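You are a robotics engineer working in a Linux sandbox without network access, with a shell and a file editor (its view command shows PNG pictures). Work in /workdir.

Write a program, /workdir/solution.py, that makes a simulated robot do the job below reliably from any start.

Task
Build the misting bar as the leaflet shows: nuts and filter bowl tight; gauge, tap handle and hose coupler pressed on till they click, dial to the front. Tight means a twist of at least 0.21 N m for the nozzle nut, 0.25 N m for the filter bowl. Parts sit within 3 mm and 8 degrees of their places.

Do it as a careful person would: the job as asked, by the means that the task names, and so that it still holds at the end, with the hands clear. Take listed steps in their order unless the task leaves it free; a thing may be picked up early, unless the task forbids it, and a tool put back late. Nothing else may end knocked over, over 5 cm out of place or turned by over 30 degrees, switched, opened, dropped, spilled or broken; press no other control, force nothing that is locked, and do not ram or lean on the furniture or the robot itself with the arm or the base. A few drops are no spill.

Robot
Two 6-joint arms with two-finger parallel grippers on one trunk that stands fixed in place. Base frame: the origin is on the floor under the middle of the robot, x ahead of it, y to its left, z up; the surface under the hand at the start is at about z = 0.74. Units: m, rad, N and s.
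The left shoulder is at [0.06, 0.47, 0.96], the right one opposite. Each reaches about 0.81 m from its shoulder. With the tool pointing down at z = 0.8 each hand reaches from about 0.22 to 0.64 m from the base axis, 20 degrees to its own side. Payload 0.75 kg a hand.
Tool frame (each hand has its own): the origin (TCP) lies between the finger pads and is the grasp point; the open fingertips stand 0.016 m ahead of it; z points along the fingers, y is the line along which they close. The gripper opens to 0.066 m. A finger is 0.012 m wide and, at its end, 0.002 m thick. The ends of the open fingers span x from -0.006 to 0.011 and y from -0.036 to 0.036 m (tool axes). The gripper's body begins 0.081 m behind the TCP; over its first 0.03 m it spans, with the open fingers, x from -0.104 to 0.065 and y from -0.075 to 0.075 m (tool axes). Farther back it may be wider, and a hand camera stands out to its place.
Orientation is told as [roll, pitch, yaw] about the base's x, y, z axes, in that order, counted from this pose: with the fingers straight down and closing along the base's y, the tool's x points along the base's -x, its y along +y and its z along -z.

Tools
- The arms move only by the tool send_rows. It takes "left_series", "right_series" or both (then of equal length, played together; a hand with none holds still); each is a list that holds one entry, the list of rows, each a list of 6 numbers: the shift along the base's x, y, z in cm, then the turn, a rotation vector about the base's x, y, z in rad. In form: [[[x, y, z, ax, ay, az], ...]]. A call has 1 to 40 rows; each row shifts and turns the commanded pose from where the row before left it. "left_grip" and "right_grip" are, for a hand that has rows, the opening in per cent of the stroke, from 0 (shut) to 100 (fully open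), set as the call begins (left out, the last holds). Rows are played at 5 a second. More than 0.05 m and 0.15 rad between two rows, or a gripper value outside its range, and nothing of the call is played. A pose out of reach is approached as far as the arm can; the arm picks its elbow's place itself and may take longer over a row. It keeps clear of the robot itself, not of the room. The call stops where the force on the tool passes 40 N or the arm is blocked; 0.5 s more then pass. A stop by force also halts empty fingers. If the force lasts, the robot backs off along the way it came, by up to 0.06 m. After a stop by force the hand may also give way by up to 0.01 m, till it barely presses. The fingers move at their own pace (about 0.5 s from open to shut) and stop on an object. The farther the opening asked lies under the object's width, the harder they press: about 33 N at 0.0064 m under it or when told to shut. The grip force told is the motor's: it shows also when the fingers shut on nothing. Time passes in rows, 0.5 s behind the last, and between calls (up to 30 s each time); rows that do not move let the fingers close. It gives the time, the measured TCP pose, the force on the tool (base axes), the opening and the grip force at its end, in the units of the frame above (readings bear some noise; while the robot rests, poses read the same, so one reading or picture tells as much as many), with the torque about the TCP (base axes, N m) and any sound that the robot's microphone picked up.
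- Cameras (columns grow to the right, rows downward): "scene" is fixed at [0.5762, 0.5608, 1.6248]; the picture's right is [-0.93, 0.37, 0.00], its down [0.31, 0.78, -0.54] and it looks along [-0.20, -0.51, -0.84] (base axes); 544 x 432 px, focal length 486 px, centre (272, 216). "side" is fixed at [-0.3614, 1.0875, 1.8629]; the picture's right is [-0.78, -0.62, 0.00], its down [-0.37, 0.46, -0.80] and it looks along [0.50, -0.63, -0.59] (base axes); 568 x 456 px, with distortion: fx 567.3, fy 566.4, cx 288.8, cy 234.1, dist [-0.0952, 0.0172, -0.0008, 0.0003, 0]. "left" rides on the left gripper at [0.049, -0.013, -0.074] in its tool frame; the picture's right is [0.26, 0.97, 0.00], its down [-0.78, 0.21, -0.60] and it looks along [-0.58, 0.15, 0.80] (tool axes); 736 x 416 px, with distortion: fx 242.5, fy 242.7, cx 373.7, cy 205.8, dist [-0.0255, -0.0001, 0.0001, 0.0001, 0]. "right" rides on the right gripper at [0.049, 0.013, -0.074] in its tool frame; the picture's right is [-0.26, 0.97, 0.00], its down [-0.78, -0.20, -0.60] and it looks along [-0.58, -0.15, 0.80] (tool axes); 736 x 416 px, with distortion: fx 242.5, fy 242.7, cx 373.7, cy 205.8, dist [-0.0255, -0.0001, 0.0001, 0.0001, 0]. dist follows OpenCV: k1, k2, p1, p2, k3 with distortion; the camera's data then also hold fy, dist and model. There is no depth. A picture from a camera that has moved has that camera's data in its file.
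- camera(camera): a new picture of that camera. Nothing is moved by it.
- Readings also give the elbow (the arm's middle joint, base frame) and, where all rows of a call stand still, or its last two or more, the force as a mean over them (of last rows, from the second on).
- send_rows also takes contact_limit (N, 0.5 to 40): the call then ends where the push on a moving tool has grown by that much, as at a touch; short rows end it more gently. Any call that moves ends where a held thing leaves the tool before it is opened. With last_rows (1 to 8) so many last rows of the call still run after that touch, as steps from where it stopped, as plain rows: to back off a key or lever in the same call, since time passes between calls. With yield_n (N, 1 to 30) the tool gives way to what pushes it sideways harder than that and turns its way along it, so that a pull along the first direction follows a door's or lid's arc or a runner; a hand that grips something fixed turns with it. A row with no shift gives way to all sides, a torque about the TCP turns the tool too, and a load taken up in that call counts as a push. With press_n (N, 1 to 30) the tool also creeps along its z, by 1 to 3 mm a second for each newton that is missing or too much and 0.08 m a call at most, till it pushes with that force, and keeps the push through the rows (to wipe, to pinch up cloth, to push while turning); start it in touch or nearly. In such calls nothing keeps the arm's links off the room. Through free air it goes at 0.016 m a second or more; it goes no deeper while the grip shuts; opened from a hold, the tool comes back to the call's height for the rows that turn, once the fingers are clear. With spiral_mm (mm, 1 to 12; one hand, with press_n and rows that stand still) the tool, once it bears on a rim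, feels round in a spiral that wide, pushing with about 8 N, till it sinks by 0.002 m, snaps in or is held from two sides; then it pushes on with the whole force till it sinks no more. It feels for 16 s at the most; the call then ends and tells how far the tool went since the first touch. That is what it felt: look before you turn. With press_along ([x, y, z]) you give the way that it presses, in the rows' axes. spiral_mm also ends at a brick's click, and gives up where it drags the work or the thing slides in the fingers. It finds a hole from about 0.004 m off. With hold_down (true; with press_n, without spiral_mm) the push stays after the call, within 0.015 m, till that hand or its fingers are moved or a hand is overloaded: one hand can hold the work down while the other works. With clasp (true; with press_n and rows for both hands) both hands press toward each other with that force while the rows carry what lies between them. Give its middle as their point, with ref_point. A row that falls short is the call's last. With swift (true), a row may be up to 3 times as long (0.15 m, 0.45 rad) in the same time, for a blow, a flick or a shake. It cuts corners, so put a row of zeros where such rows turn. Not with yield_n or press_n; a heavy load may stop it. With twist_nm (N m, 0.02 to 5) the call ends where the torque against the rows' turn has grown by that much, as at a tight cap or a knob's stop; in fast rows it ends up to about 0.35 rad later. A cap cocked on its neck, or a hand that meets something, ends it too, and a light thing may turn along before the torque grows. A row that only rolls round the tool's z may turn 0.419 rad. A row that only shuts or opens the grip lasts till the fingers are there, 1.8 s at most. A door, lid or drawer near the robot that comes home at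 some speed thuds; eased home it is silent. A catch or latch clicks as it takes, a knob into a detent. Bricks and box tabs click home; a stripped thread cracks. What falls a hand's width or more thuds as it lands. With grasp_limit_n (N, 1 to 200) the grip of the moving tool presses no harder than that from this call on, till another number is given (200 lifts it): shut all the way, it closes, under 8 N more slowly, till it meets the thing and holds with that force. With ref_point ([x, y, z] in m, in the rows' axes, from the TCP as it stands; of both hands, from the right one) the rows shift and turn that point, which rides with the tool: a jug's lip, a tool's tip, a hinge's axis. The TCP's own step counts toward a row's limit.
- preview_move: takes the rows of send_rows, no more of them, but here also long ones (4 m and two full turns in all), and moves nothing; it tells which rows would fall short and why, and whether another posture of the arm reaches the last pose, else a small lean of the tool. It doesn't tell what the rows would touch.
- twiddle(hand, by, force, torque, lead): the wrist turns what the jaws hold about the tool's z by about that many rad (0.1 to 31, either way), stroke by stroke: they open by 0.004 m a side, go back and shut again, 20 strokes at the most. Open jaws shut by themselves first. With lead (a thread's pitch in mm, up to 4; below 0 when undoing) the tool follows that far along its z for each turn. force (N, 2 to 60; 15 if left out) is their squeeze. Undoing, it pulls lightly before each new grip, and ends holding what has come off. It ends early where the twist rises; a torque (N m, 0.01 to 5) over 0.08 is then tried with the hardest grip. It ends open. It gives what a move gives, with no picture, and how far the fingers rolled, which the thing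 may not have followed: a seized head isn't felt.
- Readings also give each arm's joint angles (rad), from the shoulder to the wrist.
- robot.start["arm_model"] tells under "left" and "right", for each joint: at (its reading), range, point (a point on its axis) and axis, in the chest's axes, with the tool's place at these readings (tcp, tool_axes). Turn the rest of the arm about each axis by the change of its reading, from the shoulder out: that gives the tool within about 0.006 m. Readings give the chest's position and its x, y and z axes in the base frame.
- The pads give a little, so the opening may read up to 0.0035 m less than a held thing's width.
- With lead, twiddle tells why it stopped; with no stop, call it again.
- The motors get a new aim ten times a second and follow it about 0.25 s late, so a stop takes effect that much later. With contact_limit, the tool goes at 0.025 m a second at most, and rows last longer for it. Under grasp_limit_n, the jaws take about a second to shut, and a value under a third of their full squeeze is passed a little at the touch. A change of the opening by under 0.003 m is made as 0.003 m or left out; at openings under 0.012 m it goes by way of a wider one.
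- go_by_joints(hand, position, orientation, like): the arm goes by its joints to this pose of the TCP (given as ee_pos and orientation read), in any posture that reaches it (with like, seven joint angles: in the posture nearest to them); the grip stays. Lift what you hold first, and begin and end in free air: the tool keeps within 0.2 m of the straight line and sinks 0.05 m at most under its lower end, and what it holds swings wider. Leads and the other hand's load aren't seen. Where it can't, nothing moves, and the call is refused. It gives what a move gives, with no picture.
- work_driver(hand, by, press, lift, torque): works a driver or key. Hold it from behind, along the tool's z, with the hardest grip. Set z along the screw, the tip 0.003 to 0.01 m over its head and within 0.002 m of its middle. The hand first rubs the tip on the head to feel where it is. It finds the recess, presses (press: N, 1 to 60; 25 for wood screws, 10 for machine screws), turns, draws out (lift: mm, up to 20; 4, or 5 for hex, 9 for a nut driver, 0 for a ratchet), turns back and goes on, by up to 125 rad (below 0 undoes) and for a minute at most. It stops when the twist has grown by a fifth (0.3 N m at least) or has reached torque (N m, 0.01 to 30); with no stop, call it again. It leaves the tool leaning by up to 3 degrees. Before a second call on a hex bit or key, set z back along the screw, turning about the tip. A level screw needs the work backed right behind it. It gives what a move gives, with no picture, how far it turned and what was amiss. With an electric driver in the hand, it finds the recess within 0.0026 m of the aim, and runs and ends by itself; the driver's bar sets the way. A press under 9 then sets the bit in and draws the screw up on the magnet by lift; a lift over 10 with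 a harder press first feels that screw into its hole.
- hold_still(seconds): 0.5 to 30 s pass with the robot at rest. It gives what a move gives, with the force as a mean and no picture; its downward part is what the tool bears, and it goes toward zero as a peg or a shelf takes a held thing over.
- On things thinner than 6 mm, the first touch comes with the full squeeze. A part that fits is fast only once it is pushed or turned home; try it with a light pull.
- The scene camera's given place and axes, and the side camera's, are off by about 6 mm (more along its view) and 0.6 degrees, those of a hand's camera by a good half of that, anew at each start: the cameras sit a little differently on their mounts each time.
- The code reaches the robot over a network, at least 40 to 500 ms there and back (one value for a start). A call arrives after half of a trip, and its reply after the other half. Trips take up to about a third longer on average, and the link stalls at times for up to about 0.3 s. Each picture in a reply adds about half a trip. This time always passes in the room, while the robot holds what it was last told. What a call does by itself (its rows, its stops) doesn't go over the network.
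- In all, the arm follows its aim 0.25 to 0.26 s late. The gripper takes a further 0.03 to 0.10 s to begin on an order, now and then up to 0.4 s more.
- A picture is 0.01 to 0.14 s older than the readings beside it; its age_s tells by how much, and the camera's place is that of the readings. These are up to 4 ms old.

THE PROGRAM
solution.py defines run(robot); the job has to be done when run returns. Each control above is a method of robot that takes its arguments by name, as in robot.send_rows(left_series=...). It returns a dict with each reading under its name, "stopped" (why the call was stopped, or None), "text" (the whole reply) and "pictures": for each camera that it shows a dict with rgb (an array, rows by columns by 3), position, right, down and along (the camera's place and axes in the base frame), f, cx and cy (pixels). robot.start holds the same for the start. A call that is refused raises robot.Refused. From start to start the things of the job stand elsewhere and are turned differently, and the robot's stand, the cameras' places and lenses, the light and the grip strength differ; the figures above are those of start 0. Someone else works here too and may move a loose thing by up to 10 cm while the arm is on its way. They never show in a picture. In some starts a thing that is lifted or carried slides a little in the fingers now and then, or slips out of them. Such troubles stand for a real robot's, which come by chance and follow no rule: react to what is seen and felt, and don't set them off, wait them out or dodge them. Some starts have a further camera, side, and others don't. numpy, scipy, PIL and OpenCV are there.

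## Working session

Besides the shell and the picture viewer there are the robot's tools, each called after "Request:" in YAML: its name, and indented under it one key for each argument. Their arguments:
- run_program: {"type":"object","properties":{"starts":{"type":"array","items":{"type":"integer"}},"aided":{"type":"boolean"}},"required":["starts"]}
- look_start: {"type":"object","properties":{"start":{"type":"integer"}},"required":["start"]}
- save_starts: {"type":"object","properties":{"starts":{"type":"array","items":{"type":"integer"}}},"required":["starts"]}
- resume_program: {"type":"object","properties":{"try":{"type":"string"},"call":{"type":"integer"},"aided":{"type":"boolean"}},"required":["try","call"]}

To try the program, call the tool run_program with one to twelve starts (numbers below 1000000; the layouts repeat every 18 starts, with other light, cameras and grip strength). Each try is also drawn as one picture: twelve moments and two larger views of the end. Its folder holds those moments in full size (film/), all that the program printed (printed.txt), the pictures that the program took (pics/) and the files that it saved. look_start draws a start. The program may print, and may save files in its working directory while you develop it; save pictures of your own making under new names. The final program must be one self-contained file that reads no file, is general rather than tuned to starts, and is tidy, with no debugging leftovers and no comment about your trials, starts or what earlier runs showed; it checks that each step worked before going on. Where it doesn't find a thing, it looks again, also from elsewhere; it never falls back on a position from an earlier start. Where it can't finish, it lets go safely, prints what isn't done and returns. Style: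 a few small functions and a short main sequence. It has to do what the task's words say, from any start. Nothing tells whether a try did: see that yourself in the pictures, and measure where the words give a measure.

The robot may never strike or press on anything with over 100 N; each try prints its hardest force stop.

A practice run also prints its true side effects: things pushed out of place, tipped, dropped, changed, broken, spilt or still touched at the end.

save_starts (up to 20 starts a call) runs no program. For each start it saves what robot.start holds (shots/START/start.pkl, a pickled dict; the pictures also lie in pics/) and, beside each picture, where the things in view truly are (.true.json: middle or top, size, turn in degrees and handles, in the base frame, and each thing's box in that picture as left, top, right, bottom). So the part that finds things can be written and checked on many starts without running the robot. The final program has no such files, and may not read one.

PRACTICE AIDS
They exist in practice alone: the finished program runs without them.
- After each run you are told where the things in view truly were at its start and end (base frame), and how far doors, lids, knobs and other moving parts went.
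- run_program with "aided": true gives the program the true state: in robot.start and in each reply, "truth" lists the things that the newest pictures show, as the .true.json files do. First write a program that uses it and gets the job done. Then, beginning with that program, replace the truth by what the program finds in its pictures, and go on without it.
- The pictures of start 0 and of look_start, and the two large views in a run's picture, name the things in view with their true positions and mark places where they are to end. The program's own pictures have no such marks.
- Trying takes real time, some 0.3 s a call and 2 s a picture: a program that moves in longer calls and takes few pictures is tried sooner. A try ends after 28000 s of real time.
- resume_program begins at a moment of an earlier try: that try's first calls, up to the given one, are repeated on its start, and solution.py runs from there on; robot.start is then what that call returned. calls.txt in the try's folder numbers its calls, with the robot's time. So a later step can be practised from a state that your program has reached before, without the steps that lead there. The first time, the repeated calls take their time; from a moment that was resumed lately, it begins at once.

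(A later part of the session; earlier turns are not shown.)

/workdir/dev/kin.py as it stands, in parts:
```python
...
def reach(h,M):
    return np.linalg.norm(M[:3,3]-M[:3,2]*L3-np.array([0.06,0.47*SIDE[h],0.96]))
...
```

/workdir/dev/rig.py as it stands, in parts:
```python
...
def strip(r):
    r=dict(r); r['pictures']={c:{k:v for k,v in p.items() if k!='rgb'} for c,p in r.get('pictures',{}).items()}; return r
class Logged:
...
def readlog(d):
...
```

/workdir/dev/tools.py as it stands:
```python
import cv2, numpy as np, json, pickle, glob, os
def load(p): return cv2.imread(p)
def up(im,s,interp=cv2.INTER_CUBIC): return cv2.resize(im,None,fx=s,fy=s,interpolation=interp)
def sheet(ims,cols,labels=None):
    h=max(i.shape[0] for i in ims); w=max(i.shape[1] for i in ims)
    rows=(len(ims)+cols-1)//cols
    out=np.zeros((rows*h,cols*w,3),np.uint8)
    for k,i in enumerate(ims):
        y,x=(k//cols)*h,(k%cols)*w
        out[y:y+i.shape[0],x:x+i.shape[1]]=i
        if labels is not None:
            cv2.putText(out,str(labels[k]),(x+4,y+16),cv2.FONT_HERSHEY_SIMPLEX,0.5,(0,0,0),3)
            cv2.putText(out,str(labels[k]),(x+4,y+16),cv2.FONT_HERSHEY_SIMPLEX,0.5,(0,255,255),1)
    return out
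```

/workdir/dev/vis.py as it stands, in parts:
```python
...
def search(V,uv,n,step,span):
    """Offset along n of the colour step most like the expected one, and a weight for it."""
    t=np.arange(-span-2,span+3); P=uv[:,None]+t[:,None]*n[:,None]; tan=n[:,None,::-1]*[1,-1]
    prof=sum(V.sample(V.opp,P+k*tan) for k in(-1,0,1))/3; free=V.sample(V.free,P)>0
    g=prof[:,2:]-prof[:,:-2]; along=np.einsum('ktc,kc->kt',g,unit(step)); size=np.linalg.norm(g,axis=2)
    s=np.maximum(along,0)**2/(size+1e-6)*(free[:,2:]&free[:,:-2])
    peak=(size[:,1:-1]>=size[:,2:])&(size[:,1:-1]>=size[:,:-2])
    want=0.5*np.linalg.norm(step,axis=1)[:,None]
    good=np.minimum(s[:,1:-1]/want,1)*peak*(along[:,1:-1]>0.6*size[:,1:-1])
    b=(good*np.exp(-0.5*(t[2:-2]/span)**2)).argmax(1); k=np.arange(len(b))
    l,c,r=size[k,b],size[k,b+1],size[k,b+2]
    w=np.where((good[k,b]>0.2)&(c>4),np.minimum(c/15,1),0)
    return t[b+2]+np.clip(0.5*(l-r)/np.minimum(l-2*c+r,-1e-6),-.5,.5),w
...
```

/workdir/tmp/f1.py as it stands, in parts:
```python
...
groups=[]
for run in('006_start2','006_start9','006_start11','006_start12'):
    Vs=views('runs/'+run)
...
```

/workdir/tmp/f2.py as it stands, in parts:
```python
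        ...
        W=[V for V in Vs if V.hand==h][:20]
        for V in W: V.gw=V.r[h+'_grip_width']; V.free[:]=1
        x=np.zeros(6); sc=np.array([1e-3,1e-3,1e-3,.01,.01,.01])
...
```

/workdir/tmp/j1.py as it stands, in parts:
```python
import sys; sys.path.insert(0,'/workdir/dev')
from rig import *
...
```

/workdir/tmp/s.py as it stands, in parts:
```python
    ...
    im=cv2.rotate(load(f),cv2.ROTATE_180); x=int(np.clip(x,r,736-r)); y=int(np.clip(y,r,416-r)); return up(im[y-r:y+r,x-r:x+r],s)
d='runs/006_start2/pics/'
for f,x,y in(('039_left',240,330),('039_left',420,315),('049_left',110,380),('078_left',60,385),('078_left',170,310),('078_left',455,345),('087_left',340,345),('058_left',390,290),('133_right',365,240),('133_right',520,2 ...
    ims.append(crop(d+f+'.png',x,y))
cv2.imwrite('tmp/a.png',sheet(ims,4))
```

```bash
mkdir -p /workdir/src; cd /workdir/src; cat > a_base.py <<'E'
"""Builds the misting bar: finds each part with the hand cameras, fits it and checks it.

All places are in the bench frame: origin under the manifold's middle on the mat, axes as the base's.
"""
import cv2
import numpy as np

MM = 1e-3
UP = np.array([0., 0., 1.])
SIDE = {'left': 1, 'right': -1}


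# ---------------------------------------------------------------- poses

def rot(w):
    return cv2.Rodrigues(np.asarray(w, float))[0]


def rotvec(R):
    w = np.array([R[2, 1] - R[1, 2], R[0, 2] - R[2, 0], R[1, 0] - R[0, 1]]) / 2
    s, c = np.linalg.norm(w), (np.trace(R) - 1) / 2
    if s < 1e-3 and c < 0:
        return cv2.Rodrigues(np.array(R))[0].ravel()
    return w * np.arctan2(s, c) / max(s, 1e-12)


def rx(a):
    return rot([a, 0, 0])


def ry(a):
    return rot([0, a, 0])


def rz(a):
    return rot([0, 0, a])


def pose(R=np.eye(3), p=(0, 0, 0)):
    M = np.eye(4)
    M[:3, :3], M[:3, 3] = R, p
    return M


def inv(M):
    return pose(M[:3, :3].T, -M[:3, :3].T @ M[:3, 3])


def apply(M, X):
    return np.asarray(X) @ M[:3, :3].T + M[:3, 3]


def shifted(M, d):
    return pose(M[:3, :3], M[:3, 3] + d)


def twist(x, centre):
    """The shift x[:3] with the turn x[3:] about a centre."""
    R = rot(x[3:])
    return pose(R, centre + x[:3] - R @ centre)


def offset(A, B):
    """The twist about B's origin that brings B to A."""
    return np.r_[A[:3, 3] - B[:3, 3], rotvec(A[:3, :3] @ B[:3, :3].T)]


def norm(v):
    return np.linalg.norm(v, axis=-1)


def unit(v):
    return v / np.maximum(norm(v), 1e-12)[..., None]


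def angle(a, b):
    return np.arccos(np.clip(unit(a) @ unit(b), -1, 1))


# ---------------------------------------------------------------- arm kinematics (base frame)

DOWN = np.diag([-1., 1., -1.])
UPPER_ARM, FOREARM, HAND = np.array([0.06, 0, 0.3]), 0.3, 0.2
JOINT_LOW = np.array([-3., -1.7, 0.38, -2.9, 0.12, -2.95])
JOINT_HIGH = np.array([3., 1.2, 2.75, 2.9, 2.1, 2.95])


def shoulder(hand):
    return np.array([0.06, 0.47 * SIDE[hand], 0.96])


def forward(hand, q):
    """Tool pose, and a point on and the direction of each joint's axis."""
    A = rz(q[0])
    B = A @ ry(q[1])
    C = B @ ry(q[2])
    D = C @ rz(q[3])
    F = D @ ry(q[4])
    start = shoulder(hand)
    elbow = start + B @ UPPER_ARM
    wrist = elbow + C[:, 2] * FOREARM
    return (pose(F @ rz(q[5]), wrist + F[:, 2] * HAND), np.array([start, start, elbow, wrist, wrist, wrist]),
            np.array([UP, A[:, 1], B[:, 1], C[:, 2], D[:, 1], F[:, 2]]))


def inverse(hand, M):
    """Joint angles for a tool pose; the arm is stretched toward a pose out of reach."""
    w = M[:3, 3] - M[:3, 2] * HAND - shoulder(hand)
    upper, crank = norm(UPPER_ARM), np.arctan2(UPPER_ARM[0], UPPER_ARM[2])
    bend = np.arccos(np.clip((w @ w - upper ** 2 - FOREARM ** 2) / (2 * upper * FOREARM), -1, 1))
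    waist = np.arctan2(w[1], w[0])
    lift = (np.arctan2(norm(w[:2]), w[2]) - crank
            - np.arctan2(FOREARM * np.sin(bend), upper + FOREARM * np.cos(bend)))
    R = (rz(waist) @ ry(lift + bend + crank)).T @ M[:3, :3]
    return np.array([waist, lift, bend + crank, np.arctan2(R[1, 2], R[0, 2]),
                     np.arccos(np.clip(R[2, 2], -1, 1)), np.arctan2(R[2, 1], -R[2, 0])])


# ---------------------------------------------------------------- shapes

class Shape:
    """Convex solids, each (round, pose, half sizes, colour); a round one is a cone's frustum along its z."""

    def __init__(self, solids):
        self.solids = solids
        self.round, self.pose, self.size, self.rgb = (np.array(column) for column in zip(*solids))
        self.radius = np.where(self.round, np.hypot(self.size[:, :2].max(1), self.size[:, 2]), norm(self.size))

    def at(self, M):
        return Shape([(rnd, M @ P, size, rgb) for rnd, P, size, rgb in self.solids])

    def __add__(self, other):
        return Shape(self.solids + other.solids) if other else self

    def points(self, j, U):
        """Points of the solids j, given in coordinates that run from -1 to 1 across each."""
        z = self.size[j]
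        r = (z[:, 0] + z[:, 1] + (z[:, 1] - z[:, 0]) * U[:, 2]) / 2
        P = U * np.where(self.round[j, None], np.c_[r, r, z[:, 2]], z)
        return np.einsum('kab,kb->ka', self.pose[j, :3, :3], P) + self.pose[j, :3, 3]

    def distance(self, X, within=0.03):
        """Least signed distance of the points X from the solids."""
        i, j = np.nonzero(norm(X[:, None] - self.pose[:, :3, 3]) < self.radius + within)
        p, z = np.einsum('kab,ka->kb', self.pose[j, :3, :3], X[i] - self.pose[j, :3, 3]), self.size[j]
        r = (z[:, 0] + z[:, 1] + (z[:, 1] - z[:, 0]) * np.clip(p[:, 2] / z[:, 2], -1, 1)) / 2
        d = np.abs(p) - z
        d[self.round[j], :2] = np.c_[norm(p[:, :2]) - r, 0 * r - 1][self.round[j]]
        return (norm(np.maximum(d, 0)) + np.minimum(d.max(1), 0)).min(initial=within)

    def cast(self, eye, D):
        """Nearest solid (or -1), its distance and its normal along the unit rays D."""
        v = self.pose[:, :3, 3] - eye
        gap = norm(v) ** 2 - self.radius ** 2
        i, j = np.nonzero(D @ v.T >= np.where(gap > 0, np.sqrt(np.abs(gap)), -np.inf))
        R, z, rnd, k = self.pose[:, :3, :3], self.size[j], self.round[j], np.arange(len(i))
        p, d = np.einsum('jab,ja->jb', R, -v)[j], np.einsum('kab,ka->kb', R[j], D[i])
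        d = np.where(np.abs(d) < 1e-9, 1e-9, d)
        enter, leave = (-np.sign(d) * z - p) / d, (np.sign(d) * z - p) / d
        face = np.where(rnd, 2, enter.argmax(1))
        t, n = enter[k, face], np.zeros_like(d)
        n[k, face] = -np.sign(d[k, face])
        taper = (z[:, 1] - z[:, 0]) / (2 * z[:, 2])
        r = (z[:, 0] + z[:, 1]) / 2 + taper * p[:, 2]
        a = d[:, 0] ** 2 + d[:, 1] ** 2 - (taper * d[:, 2]) ** 2
        b = p[:, 0] * d[:, 0] + p[:, 1] * d[:, 1] - taper * d[:, 2] * r
        c = p[:, 0] ** 2 + p[:, 1] ** 2 - r * r
        cap, root = (a * t + 2 * b) * t + c <= 0, (-b - np.sqrt(np.maximum(b * b - a * c, 0))) / a
        wall = rnd & ~cap & (b * b > a * c) & (root >= t) & (root <= leave[:, 2])
        hit = np.where(rnd, cap | wall, t < leave.min(1))
        t = np.where(wall, root, t)
        n[wall] = unit(np.c_[unit((p + t[:, None] * d)[wall, :2]), -taper[wall]])
        k = k[hit & (t > 0)]
        k = k[np.argsort(-t[k])]
        who, far, N = np.full(len(D), -1), np.full(len(D), 9.), np.zeros((len(D), 3))
        who[i[k]], far[i[k]], N[i[k]] = j[k], t[k], np.einsum('kab,kb->ka', R[j[k]], n[k])
        return who, far, N

    def outline(self, eye, gap):
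        """Points on the solids' edges and limbs as seen from eye: solid, coordinates, and those of a neighbour."""
        found = []
        for j, (rnd, M, z, _) in enumerate(self.solids):
            e = (eye - M[:3, 3]) @ M[:3, :3]
            step, flat = gap * max(norm(e) - self.radius[j] / 2, 0.1), z[2] < 0.2 * MM

            def ticks(half):
                n = max(1, int(2 * half / step))
                return ((np.arange(n) + .5) * 2 / n - 1)[:, None] + [0, 1e-3]

            if rnd:
                for side in (1,) if flat else (-1, 1):
                    a = ticks(max(np.pi * z[max(side, 0)], 4 * step)) * np.pi
                    found.append((j, np.dstack([np.cos(a), np.sin(a), 0 * a + side])))
                c = (z[0] + z[1] + (z[1] - z[0]) * e[2] / z[2]) / 2 / max(norm(e[:2]), 1e-9)
                if abs(c) < 1 and z[2] > step / 4:
                    t = ticks(z[2])
                    for a in np.arctan2(e[1], e[0]) + np.arccos(c) * np.array([-1, 1]):
                        found.append((j, np.dstack([0 * t + np.cos(a), 0 * t + np.sin(a), t])))
                continue
            for k in range(2 if flat else 3):
                t, m, n = ticks(z[k]), (k + 1) % 3, (k + 2) % 3
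                for a, b in (-1, -1), (-1, 1), (1, -1), (1, 1):
                    if (a * e[m] > z[m] or b * e[n] > z[n]) and not (flat and (b, a)[k] < 0):
                        found.append((j, np.roll(np.dstack([t, 0 * t + a, 0 * t + b]), k, 2)))
        U = np.concatenate([u for _, u in found])
        return np.concatenate([np.full(len(u), j) for j, u in found]), U[:, 0], U[:, 1]


def box(centre, size, rgb, yaw=0.):
    """A box, in millimetres."""
    return [(False, pose(rz(yaw), np.array(centre) * MM), np.array(size) * MM / 2, rgb)]


def turned(rgb, *profile, at=(0, 0, 0), axis=np.eye(3)):
    """A turned body from (height, diameter) pairs, in millimetres."""
    return [(True, pose(axis, (at + axis[:, 2] * (z0 + z1) / 2) * MM), np.array([d0, d1, z1 - z0]) * MM / 2, rgb)
            for (z0, d0), (z1, d1) in zip(profile, profile[1:]) if z1 > z0]


def disc(rgb, z, diameter, **place):
    return turned(rgb, (z, diameter), (z + 0.1, diameter), **place)
E
cat > b_model.py <<'E'


# ---------------------------------------------------------------- the bench and the hand (mm)

MAT, TABLE, STEEL, LABEL = (104, 135, 143), (125, 132, 134), (168, 171, 172), (80, 125, 75)
WHITE, GREY, BLACK, DARK, HOLE = (203, 204, 204), (140, 142, 146), (55, 57, 58), (15, 15, 15), (75, 78, 78)
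ORANGE, BLUE, GREEN, LIME = (225, 120, 50), (50, 95, 210), (75, 165, 75), (125, 205, 70)
RED, YELLOW, BRASS, GLASS = (205, 65, 58), (215, 180, 50), (180, 143, 55), (125, 160, 190)
ALONG_Y, FACING_FRONT = rx(-np.pi / 2), ry(-np.pi / 2)
OUTLET_Y = (211.8, 153.8, 95.8, 37.8)
FILTER_Y, GAUGE_Y, TAP_Y, SPIGOT_Y = -35., -104.9, -160.9, -214.8
TABLE_Z = -7.5


def bench(bands=(GREY,) * 4):
    s = box((90, 0, TABLE_Z - 10), (700, 1400, 20), TABLE) + box((-49.8, 0, -3.8), (340, 879.8, 7.4), MAT)
    s += box((0, 0, 4), (79.1, 478.7, 8.1), (100, 130, 138)) + box((0, 0, 8.1), (79.1, 478.7, .1), STEEL)
    s += box((-28.6, 124.9, 8.2), (15.7, 149.6, .2), LABEL)
    s += turned(WHITE, (-215, 25), (228, 25), (228, 27.5), (236.5, 27.5), at=(0, 0, 25.8), axis=ALONG_Y)
    for y, band in zip(OUTLET_Y, bands):
        at = (0, y, 0)
        s += turned(WHITE, (26, 18), (39, 26.8), (46.3, 26.8), (46.3, 22.4), (59.4, 22.4), at=at)
        s += turned(band, (39.1, 27.4), (46.1, 27.4), at=at) + disc(HOLE, 59.4, 13.4, at=at)
    at = (0, FILTER_Y, 0)
    s += turned(BLACK, (12, 46.6), (40.8, 46.6), (40.8, 53.6), (46.6, 53.6), (46.6, 41.6), (59.2, 41.6), at=at)
    s += disc(DARK, 59.2, 26.6, at=at)
    at = (0, GAUGE_Y, 0)
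    s += turned(WHITE, (25.8, 27.1), (39.8, 27.1), (39.8, 21), (54.6, 21), at=at) + disc(HOLE, 54.6, 9.8, at=at)
    s += turned(BRASS, (12, 31.9), (40.4, 31.9), (48.7, 17.2), at=(0, TAP_Y, 0))
    s += box((0, TAP_Y, 52.9), (4.8, 8.9, 8.4), GREY)
    s += turned(WHITE, (14, 29.1), (44.8, 29.1), at=(0, SPIGOT_Y, 0))
    s += turned(BRASS, (44.8, 14.2), (62.4, 14.2), at=(0, SPIGOT_Y, 0))
    for y in 182.7, 66.7, -132.9:
        s += box((0, y, 23.1), (29.8, 8.6, 30.1), BLACK)
    for y, width, top, hole in (285, 30.3, 22, 13), (342, 26.4, 10, 8.4):
        s += box((-35, y, top / 2), (220.7, width, top), WHITE)
        for x in -125, -65, -5, 55:
            s += disc(HOLE, top, hole, at=(x, y, 0))
    for x in -46, -14:
        s += box((x, -300, 4.7), (6, 64, 9.5), WHITE)
    s += box((-29.9, -385.2, 8.1), (30.1, 30.1, 16.2), WHITE) + disc(HOLE, 16.2, 9.5, at=(-29.9, -385.2, 0))
    return Shape(s)


MOUNT = {'left': pose(rot([-0.5445, -0.4191, 1.263]), [0.0487, -0.0127, -0.074]),
         'right': pose(rot([-0.4489, -0.5835, 1.7597]), [0.0485, 0.0133, -0.0748])}
STROKE = 0.066
FINGER_EDGES = np.array([[(-1.3, -0.1, 15.85), (-25.2, 6.6, -49.6)], [(-1.3, -0.1, 15.85), (7.3, 0, 16)],
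                         [(8.4, 2, 16), (19.6, 26.3, -39.6)]])
FINGER_WEDGE = np.array([(-1.3, 0, 16), (8.4, 0, 16), (8.4, 2, 16), (-1.3, 2, 16),
                         (-25.2, 6.6, -50), (21.7, 6.6, -50), (21.7, 30, -50), (-25.2, 30, -50)])
FINGER_BASE = np.array([(x, y, z) for y in (6.5, 33) for x, z in (
    (19, -38), (27, -47), (30, -55), (29, -63), (23, -70), (23, -85), (-28, -85), (-28, -56), (-25, -49))])


def both_fingers(points, opening):
    """Points of one finger (mm, y from its tip's face) for each of the two, in the tool frame."""
    return [(points * MM + [0, opening / 2, 0]) * [1, side, 1] for side in (-1, 1)]
E
cat > c_vision.py <<'E'


# ---------------------------------------------------------------- vision

OPPONENT = np.array([[.2, .2, .2], [.8, -.8, 0], [.4, .4, -.8]], np.float32)


def is_mat(rgb):
    r, g, b = np.moveaxis(rgb, -1, 0)
    return (g > 1.12 * r) & (b > 1.1 * r) & (np.abs(b - g) < 0.22 * g) & (g > 45) & (g < 2 * r)


def shade(shape, who, normals):
    return shape.rgb[who] * (0.67 + 0.33 * np.maximum(normals[:, 2:], -0.3))


class View:
    """A picture, white-balanced on the mat, with its camera's pose."""

    def __init__(self, picture, C):
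        self.lens = {key: value for key, value in picture.items() if key != 'rgb'}
        self.C = C
        rgb = cv2.GaussianBlur(np.asarray(picture['rgb'], np.float32), (0, 0), 0.7)
        mat = rgb[::3, ::3][is_mat(rgb[::3, ::3])]
        self.rgb = rgb * (MAT / np.median(mat, 0)).astype(np.float32) if len(mat) > 300 else rgb
        self.free = np.ones(rgb.shape[:2], np.uint8)

    def distort(self, xy):
        k1, k2, p1, p2 = self.lens.get('dist', np.zeros(4))[:4]
        x, y = xy[..., 0], xy[..., 1]
        r2 = x * x + y * y
        g = 1 + r2 * (k1 + r2 * k2)
        return np.stack([x * g + 2 * p1 * x * y + p2 * (r2 + 2 * x * x),
                         y * g + p1 * (r2 + 2 * y * y) + 2 * p2 * x * y], -1)

    def scale(self):
        return np.array([self.lens['f'], self.lens.get('fy', self.lens['f'])]), (self.lens['cx'], self.lens['cy'])

    def pixels(self, X, C=None):
        Y, (f, centre) = apply(inv(self.C if C is None else C), X), self.scale()
        uv = self.distort(Y[..., :2] / np.maximum(Y[..., 2:], 0.35 * norm(Y)[..., None])) * f + centre
        return np.where(Y[..., 2:] > 0.35 * norm(Y)[..., None], uv, -999.)

    def rays(self, uv):
        f, centre = self.scale()
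        xy = seen = (uv - centre) / f
        for _ in range(6):
            xy = xy + seen - self.distort(xy)
        return unit(np.c_[xy, np.ones(len(xy))]) @ self.C[:3, :3].T

    @staticmethod
    def sample(image, uv):
        flat = uv.reshape(-1, 2).astype(np.float32)
        grid = np.pad(flat, ((0, 1024 - len(flat) % 1024), (0, 0))).reshape(-1, 1024, 2)
        out = cv2.remap(image, grid[..., 0], grid[..., 1], cv2.INTER_LINEAR)
        return out.reshape(-1, *image.shape[2:])[:len(flat)].reshape(*uv.shape[:-1], *image.shape[2:])

    def shows(self, uv):
        return self.sample(self.free, uv) > 0

    def hide_fingers(self, mount, opening):
        """Takes the hand's own fingers out of the picture's usable part."""
        f, centre = self.scale()
        for corners in both_fingers(FINGER_WEDGE, opening) + both_fingers(FINGER_BASE, opening):
            chords = corners[:, None, None] + np.linspace(0, 1, 12)[:, None] * (corners - corners[:, None])[:, :, None]
            Y = apply(inv(mount), chords.reshape(-1, 3))
            xy = (Y[:, :2] / Y[:, 2:])[Y[:, 2] > 0.3 * norm(Y)]
            hull = cv2.convexHull(xy.astype(np.float32))[:, 0]
            ring = hull[:, None] + np.linspace(0, 1, 8)[:, None] * (np.roll(hull, -1, 0) - hull)[:, None]
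            cv2.fillPoly(self.free, [np.round(self.distort(ring.reshape(-1, 2)) * f + centre).astype(np.int32)], 0)
        self.free = cv2.erode(self.free, np.ones((3, 3), np.uint8))

    def normals(self, X, neighbours):
        return unit(self.pixels(neighbours) - self.pixels(X))[:, ::-1] * [1, -1]

    def edges(self, shape, others=None, gap=0.025):
        """The shape's visible edge points, their normals in the picture and the colour step due across them."""
        eye, scene = self.C[:3, 3], shape + others
        j, U, beside = shape.outline(eye, gap)
        keep = self.shows(self.pixels(shape.points(j, U)))
        j, X, beside = j[keep], shape.points(j, U)[keep], shape.points(j, beside)[keep]
        uv, n = self.pixels(X), self.normals(X, beside)
        who, far, N = scene.cast(eye, self.rays(np.r_[uv - 0.8 * n, uv + 0.8 * n]))
        before, after = (shade(scene, who, N) @ OPPONENT.T).reshape(2, -1, 3)
        who, far, step = who.reshape(2, -1), far.reshape(2, -1) - norm(X - eye), after - before
        keep = (((who == j) & (np.abs(far) < 8 * MM)).any(0) & ((far > -2 * MM) | (who == j)).all(0)
                & (who >= 0).all(0) & (norm(step) > 12))
        self.last_outline = j[keep], U[self.shows(self.pixels(shape.points(*shape.outline(eye, gap)[:2])))][keep]
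        return X[keep], n[keep], step[keep]

    def search(self, X, n, step, span):
        """For each edge point, how far along n the colour step most like the one due lies, and a weight."""
        t = np.arange(-span - 2, span + 3)
        uv, along_edge = self.pixels(X)[:, None] + t[:, None] * n[:, None], n[:, None, ::-1] * [1, -1]
        profile = sum(self.sample(self.rgb, uv + k * along_edge) for k in (-1, 0, 1)) @ OPPONENT.T / 3
        change, free = profile[:, 2:] - profile[:, :-2], self.shows(uv)
        size, like = norm(change), np.einsum('ktc,kc->kt', change, unit(step))
        merit = np.minimum(like ** 2 / (size + 1e-6) / norm(step)[:, None] * 2, 1) * (like > 0.6 * size)
        merit = (merit * (free[:, 2:] & free[:, :-2]))[:, 1:-1]
        merit *= (size[:, 1:-1] >= size[:, 2:]) & (size[:, 1:-1] >= size[:, :-2])
        best, k = (merit * np.exp(-0.5 * (t[2:-2] / span) ** 2)).argmax(1), np.arange(len(X))
        left, peak, right = size[k, best], size[k, best + 1], size[k, best + 2]
        fraction = np.clip(0.5 * (left - right) / np.minimum(left - 2 * peak + right, -1e-6), -.5, .5)
        return t[best + 2] + fraction, np.where((merit[k, best] > 0.2) & (peak > 4), np.minimum(peak / 15, 1), 0)

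    def slopes(self, X, n, centre):
        """How the points move along n in the picture under a twist about the centre."""
        uv = self.pixels(X)
        g = np.stack([((self.pixels(X + 1e-5 * e) - uv) * n).sum(1) / 1e-5 for e in np.eye(3)], 1)
        return np.c_[g, np.cross(X - centre, g)]


def align(views, edges_of, centre, prior, spans):
    """The twist about the centre that lays model edges on those in the views.

    edges_of(view, motion) gives the edges of the moved model; prior is the twist's information matrix.
    Returns the motion, the information that the pictures gave, and the share and number of edge points met."""
    motion, known = np.eye(4), []
    for k, span in enumerate(spans):
        if k % 2 == 0:
            known = [(apply(inv(motion), X), n, step) for X, n, step in (edges_of(v, motion) for v in views)]
        pivot, rows = apply(motion, centre), []
        for view, (X, n, step) in zip(views, known):
            X = apply(motion, X)
            rows.append(np.c_[view.slopes(X, n, pivot), np.transpose(view.search(X, n, step, span))])
        J, d, w = np.split(np.concatenate(rows), [6, 7], 1)
        d, w, x = d[:, 0], w[:, 0], np.zeros(6)
        moved = np.r_[pivot - centre, rotvec(motion[:3, :3])]
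        for width in span / np.array([2, 3, 4, 5]):
            weight = w / (1 + ((d - J @ x) / width) ** 2) ** 2 / (2 * width) ** 2
            information = J.T @ (J * weight[:, None])
            x = np.linalg.solve(information + prior, J.T @ (weight * d) - prior @ moved)
        motion = twist(x, pivot) @ motion
    met = ((w > 0) & (np.abs(d - J @ x) < 1)).sum()
    return motion, information, met / max(len(d), 1), met


def spread(shift, turn):
    """The information matrix of a pose known to within these deviations."""
    return np.diag(1 / np.r_[np.broadcast_to(shift, 3), np.broadcast_to(turn, 3)] ** 2)


def find_mount(pictures, hand):
    """The hand camera's pose in the tool frame, from the fingers' edges in (picture, opening) pairs."""
    views = [View(picture, MOUNT[hand]) for picture, _ in pictures]
    openings = {id(view): opening for view, (_, opening) in zip(views, pictures)}

    def edges_of(view, motion):
        found = []
        for lines, side in zip(both_fingers(FINGER_EDGES, openings[id(view)]), (-1, 1)):
            middle = apply(motion, [3 * MM, side * (openings[id(view)] / 2 + 3 * MM), -15 * MM])
            for (a, b), t in zip(apply(motion, lines), ((.05, .8, 14), (.25, .75, 4), (.06, .7, 14))):
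                X = a + np.linspace(*t)[:, None] * (b - a)
                n = view.normals(X, X + 1e-3 * (b - a))
                found.append(np.c_[X, n * np.sign(((view.pixels(X) - view.pixels(middle)) * n).sum(1))[:, None]])
        X, n = np.split(np.concatenate(found), [3], 1)
        return X, n, np.tile([45., -20, -5], (len(X), 1))

    motion = align(views, edges_of, MOUNT[hand][:3, 3], spread(4 * MM, 0.007), (26, 16, 10, 5, 3, 3))[0]
    return inv(motion) @ MOUNT[hand]


def find_bench(view, shape):
    """A rough camera pose, by matching the mat's pattern seen from above with the bench's."""
    def grid(xs, ys):
        return np.stack(np.broadcast_arrays(xs[:, None], ys[None], 0.), -1)

    cell = 8 * MM
    xs, ys = np.arange(-34, 23) * cell, np.arange(-62, 63) * cell
    model = grid(xs, ys)
    who = shape.cast(UP * 50, unit(model.reshape(-1, 3) - UP * 50))[0].reshape(model.shape[:2])
    pattern = np.where(who == 1, 1, np.where(who == 0, -1, -2)).astype(np.float32)
    seen = np.where(is_mat(view.rgb), 1, -1).astype(np.float32) * view.free
    ground, eye, ranked = grid(np.arange(-54, 43) * cell, np.arange(-92, 93) * cell), view.C[:3, 3], []
    for roll in np.radians([-7, -3.5, 0, 3.5, 7]):
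        for pitch in np.radians([-7, -3.5, 0, 3.5, 7]):
            for yaw in np.radians(np.arange(-18, 19, 3)):
                C = twist(np.array([0, 0, 0, roll, pitch, yaw]), eye) @ view.C
                above = view.sample(seen, view.pixels(ground, C))
                match = cv2.matchTemplate(above, pattern, cv2.TM_CCORR)
                i, k = np.unravel_index(match.argmax(), match.shape)
                cover = np.abs(above[i:i + len(xs), k:k + len(ys)] * pattern).sum()
                ranked.append((2.5 * match[i, k] - 1.5 * cover, shifted(C, model[0, 0] - ground[i, k])))
    return [C for _, C in sorted(ranked, key=lambda entry: -entry[0])[:6]]
E
cat > d_arm.py <<'E'


# ---------------------------------------------------------------- an arm: calibration and motion

BENCH_GUESS = pose(p=(0.495, -0.03, 0.748))
ERROR_SD = np.r_[.02, .02, .02, .05, .05, .07, .08, .1, .005, .012, .012, .12, [.5 * MM] * 3, [.003] * 3]
LOOK_NOISE = np.linalg.inv(spread(0.35 * MM, 0.0015))


def screws(points, axes, at):
    """The twists at a point that turns about these axes give."""
    return np.c_[np.cross(axes, at - points), axes].T


class Calibration:
    """Joint offsets, the bench's place and the tool's offset, fitted to where the camera saw itself."""

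    def __init__(self, hand):
        self.hand, self.mount = hand, MOUNT[hand]
        self.x, self.covariance, self.sightings = np.zeros(18), np.diag(ERROR_SD ** 2), []

    def frames(self):
        return twist(self.x[6:12], np.zeros(3)) @ inv(BENCH_GUESS), twist(self.x[12:], np.zeros(3))

    def true(self, read):
        """The tool's true pose on the bench for a pose as the robot reads it."""
        base, tool = self.frames()
        return base @ forward(self.hand, inverse(self.hand, read) + self.x[:6])[0] @ tool

    def joints(self, M):
        """The joint readings at which the tool truly has the pose M."""
        base, tool = self.frames()
        return inverse(self.hand, inv(base) @ M @ inv(tool)) - self.x[:6]

    def read(self, M):
        return forward(self.hand, self.joints(M))[0]

    def camera(self, read):
        """The camera's pose and its derivatives by the calibration's numbers."""
        base, tool = self.frames()
        M, points, axes = forward(self.hand, inverse(self.hand, read) + self.x[:6])
        M = base @ M @ tool
        C, still = M @ self.mount, np.zeros((3, 3))
        return C, np.c_[screws(apply(base, points), axes @ base[:3, :3].T, C[:3, 3]),
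                        np.r_[np.eye(3), still], screws(self.x[6:9], np.eye(3), C[:3, 3]),
                        np.r_[M[:3, :3], still], screws(M[:3, 3], M[:3, :3].T, C[:3, 3])]

    def learn(self, read, C, information):
        self.sightings.append((read, C, np.linalg.inv(np.linalg.inv(information + np.eye(6)) + LOOK_NOISE)))
        for _ in range(5 if len(self.sightings) < 6 else 1):
            H, g = np.diag(ERROR_SD ** -2), -self.x / ERROR_SD ** 2
            for read, C, W in self.sightings:
                expected, A = self.camera(read)
                r = offset(C, expected)
                W = W / (1 + r @ W @ r / 40 * (len(self.sightings) >= 6))
                H, g = H + A.T @ W @ A, g + A.T @ W @ r
            self.covariance = np.linalg.inv(H)
            self.x = self.x + self.covariance @ g

    def place(self, view, read, shape, others=None):
        """Sets the view's camera pose from the bench in its picture and learns from it; tells whether it could."""
        expected, A = self.camera(read)
        doubt = 2 * A @ self.covariance @ A.T + 2 * LOOK_NOISE
        blur = np.sqrt(np.trace(doubt[:3, :3]) / 0.2 ** 2 + np.trace(doubt[3:, 3:])) * view.lens['f']
        view.C, tries = expected, []
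        spans = (20, 14, 9, 5, 3, 3) if blur > 5 else (5, 3, 3)
        prior = spread(0.02, 0.06) if blur > 40 else np.linalg.inv(doubt)
        for view.C in find_bench(view, shape) if blur > 40 else [expected]:
            motion, information, share, met = align(
                [view], lambda v, m: v.edges(shape.at(m), others and others.at(m)), view.C[:3, 3], prior, spans)
            tries.append((share * (met > (150 if blur > 5 else 40)), inv(motion) @ view.C, information))
        share, C, information = max(tries, key=lambda entry: entry[0])
        view.C, view.share, view.blur = (C if share > 0.5 else expected), share, blur
        if share > 0.5:
            self.learn(read, C, information)
        return share > 0.5
E
cat > /workdir/dev/build.py <<'E'
import glob
src=''.join(open(f).read() for f in sorted(glob.glob('/workdir/src/[a-z]_*.py')))
open('/workdir/dev/core.py','w').write(src)
E
cat > /workdir/dev/dv.py <<'E'
import os,sys,pickle,glob,time
exec(open('/workdir/dev/build.py').read())
from core import *
from rig import readlog,Logged
from tools import sheet,up
np.set_printoptions(precision=4,suppress=True,linewidth=190)
def reading(r,h):
    a=r[h+'_orientation']; return pose(rz(a[2])@ry(a[1])@rx(a[0])@DOWN,r[h+'_ee_pos'])
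def pic(p): return dict(p,rgb=cv2.imread(p['file'])[...,::-1])
def benchpose(r):
    m=[t for t in r['truth'] if t['name']=='misting manifold'][0]
    return pose(rz(np.radians(m['yaw']+90)),(m['centre'][0],m['centre'][1],0.748))
def draw(V,pts=(),s=2,roi=None,mask=False,flip=True):
    im=np.clip(V.rgb[...,::-1],0,255).astype(np.uint8).copy()
    if mask: im[V.free==0]=im[V.free==0]//2+np.array([60,0,60],np.uint8)
    im=cv2.resize(im,None,fx=s,fy=s,interpolation=cv2.INTER_CUBIC)
    for X,col in zip(pts,[(0,255,0),(0,0,255),(255,0,255),(0,255,255),(255,255,0)]*9):
        for p in V.pixels(X): cv2.circle(im,tuple(np.round(((p+.5)*s-.5)*8).astype(int).tolist()),7,col,-1,cv2.LINE_AA,3)
    if roi is not None:
        x,y,r=roi; im=cv2.getRectSubPix(im,(int(2*r*s),int(2*r*s)),(float(np.clip(x,0,735)*s),float(np.clip(y,0,415)*s)))
    return cv2.rotate(im,cv2.ROTATE_180) if flip else im
E
cd /workdir; cat > tmp/k1.py <<'E'
import sys; sys.path.insert(0,'/workdir/dev')
from dv import *
S=bench((ORANGE,BLUE,ORANGE,BLUE)); out={}; ims=[]
for run in('006_start2','006_start9','006_start11','006_start12'):
    log=readlog('runs/'+run); B=benchpose(log[0][2]); last=log[0][2]; L={h:[] for h in SIDE}
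    for n,kw,r in log[1:]:
        if 'clock' in r: last=r
        for h,p in r['pictures'].items(): L[h].append((p,last))
    for h in SIDE:
        t=time.time(); cal=Calibration(h); cal.mount=find_mount([(pic(p),r[h+'_grip_width']) for p,r in L[h][:4]],h)
        print(run,h,((cal.mount-MOUNT[h])[:3,3]*1e3).round(1),end=' '); res=[]
        for k,(p,r) in enumerate(L[h]):
            V=View(pic(p),np.eye(4)); V.hide_fingers(cal.mount,r[h+'_grip_width']); pre=cal.camera(reading(r,h))[0]
            ok=cal.place(V,reading(r,h),S); print('%.2f/%d/%.1f'%(V.share,V.blur,norm((V.C-pre)[:3,3])*1e3),end=' ')
            res.append((p,r,V.C,ok))
            if run=='006_start9' and k in(0,4,7): ims.append(draw(V,[V.edges(S)[0]],1,mask=True))
        print('t',round(time.time()-t,1),np.degrees(cal.x[:6]).round(1),(inv(cal.frames()[0])-B)[:3,3].round(4))
        out[run,h]=(cal.mount,res,B,log[0][2]['truth'])
pickle.dump(out,open('tmp/k1.pkl','wb')); cv2.imwrite('tmp/a.png',sheet(ims,2))
E
python tmp/k1.py
```

```text
006_start2 left [-4.3 -1.8  0. ] 0.86/234/55.0 0.84/9/1.0 0.81/3/0.8 0.82/2/0.5 0.74/2/0.4 0.74/1/0.1 0.73/1/0.2 0.72/1/0.3 0.76/1/0.2 0.77/3/1.0 0.82/1/0.4 0.78/1/0.4 0.79/1/0.6 0.68/1/0.3 0.72/1/0.3 0.82/1/0.4 0.79/1/0.4 0.79/1/0.4 0.77/1/0.6 0.77/1/0.3 0.89/1/0.0 t 2.2 [ 0.1 -0.2  0.2 -5.3 -0.5 -0.9] [-0.0145 -0.015  -0.002 ]
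006_start2 right [-3.4 -2.8  7.7] 0.75/246/52.6 0.83/18/5.0 0.81/4/1.0 0.72/2/0.7 0.75/2/0.9 0.76/1/0.5 0.77/1/0.4 0.76/1/0.5 0.76/1/0.5 0.73/2/0.6 0.75/2/0.5 0.77/1/0.1 0.66/2/0.6 0.68/1/0.3 0.77/1/0.2 0.81/1/0.4 0.82/1/0.5 0.88/1/0.3 0.77/1/0.2 0.78/1/0.4 0.66/1/0.2 0.89/1/0.2 0.74/1/0.1 0.72/1/0.3 0.87/1/0.3 0.68/1/0.5 0.86/1/0.3 t 2.2 [ 0.1 -0.  -0.1  0.  -1.3  2.2] [0.0041 0.0004 0.0007]
006_start9 left [1.  5.8 0.2] 0.77/237/6.6 0.80/5/1.4 0.78/7/1.1 0.79/2/0.9 0.78/2/0.9 0.79/1/0.1 0.78/1/0.1 0.79/1/0.5 0.82/1/0.1 0.78/1/0.4 0.81/1/0.1 0.82/2/0.7 0.71/1/0.1 0.77/1/0.1 0.79/1/0.4 0.80/1/0.4 0.85/1/0.1 0.74/1/0.5 0.79/1/0.4 0.77/1/0.6 0.78/1/0.5 t 2.1 [-0.   0.2 -0.8 -0.1 -1.5 -2.8] [ 0.0077 -0.0002  0.0019]
006_start9 right [-0.3  3.4 -4.4] 0.81/239/6.5 0.76/6/0.9 0.81/7/1.2 0.71/2/0.2 0.74/2/1.2 0.75/1/0.3 0.76/1/0.3 0.78/1/0.3 0.74/1/0.4 0.83/1/0.7 0.78/2/0.5 0.76/1/0.5 0.00/2/0.0 0.00/2/0.0 0.77/1/0.7 0.73/1/0.9 0.75/1/0.8 0.72/1/0.4 0.70/1/0.4 0.74/1/0.3 0.76/1/0.6 0.87/1/0.4 0.71/1/0.4 0.78/1/0.3 0.71/1/0.2 0.74/1/0.1 0.65/1/0.2 t 2.3 [ 0.  -0.3 -0.2 -2.  -3.4 -1. ] [ 0.0179 -0.0057  0.004 ]
006_start11 left [-2.5  1.5  3.3] 0.82/241/51.1 0.78/9/0.7 0.82/2/0.4 0.82/4/0.7 0.82/2/0.8 0.84/1/0.3 0.84/1/0.2 0.85/1/0.3 0.81/1/0.3 0.77/2/0.4 0.82/1/0.7 0.87/2/0.7 0.85/1/0.4 0.80/1/0.3 0.90/1/0.4 0.84/1/1.0 0.76/1/0.3 0.71/1/0.2 0.73/1/0.4 0.81/1/0.2 0.77/1/0.4 t 2.0 [-0.1  0.1 -0.7  0.3 -0.2  0.9] [0.0042 0.0005 0.0025]
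006_start11 right [-1.2  0.6 -2.4] 0.66/236/53.9 0.78/11/4.0 0.78/3/0.4 0.76/3/0.5 0.82/2/0.9 0.83/1/0.4 0.82/1/0.3 0.80/1/0.2 0.81/1/0.1 0.72/2/0.7 0.69/2/0.3 0.69/1/0.4 0.62/2/0.5 0.00/1/0.0 0.00/1/0.0 0.77/1/0.5 0.78/1/0.4 0.78/1/0.5 0.67/1/0.4 0.67/1/0.2 0.68/1/0.4 0.79/1/0.3 0.63/1/0.1 0.61/1/0.1 0.65/1/0.2 0.70/1/0.3 0.64/1/0.2 t 2.1 [-0.1  0.   0.4  1.5  0.3  0.9] [-0.0069  0.0041 -0.0023]
006_start12 left [-1.1 -0.9  0.3] 0.83/234/47.9 0.77/9/0.9 0.79/3/0.6 0.79/2/0.3 0.75/2/0.3 0.76/1/0.3 0.77/1/0.3 0.76/1/0.2 0.76/1/0.1 0.87/5/1.5 0.74/3/0.9 0.00/2/0.0 0.52/1/0.3 0.67/1/0.5 0.81/1/0.4 0.82/1/0.1 0.86/1/0.3 0.00/1/0.0 0.00/1/0.0 0.66/1/0.2 0.64/1/0.2 t 2.0 [ 0.   0.  -0.2  2.5  0.   0.7] [0.0083 0.0071 0.0033]
006_start12 right [-3.4 -1.8  6.8] 0.39/244/0.0 0.81/233/51.5 0.73/15/4.8 0.73/3/0.7 0.69/2/1.1 0.70/1/0.4 0.70/1/0.3 0.71/1/0.2 0.70/1/0.3 0.66/3/1.3 0.64/2/0.7 0.70/1/0.2 0.50/1/0.0 0.67/1/0.1 0.69/1/0.6 0.70/1/0.8 0.71/1/0.5 0.66/1/0.5 0.71/1/0.3 0.75/1/0.5 0.75/1/0.3 0.65/1/0.3 0.69/1/0.3 0.61/1/0.2 0.69/1/0.2 0.69/1/0.1 0.85/1/0.3 t 3.1 [ 0.1 -0.2 -0.  -1.4 -0.2 -2.7] [ 0.0034 -0.0035  0.002 ]
```

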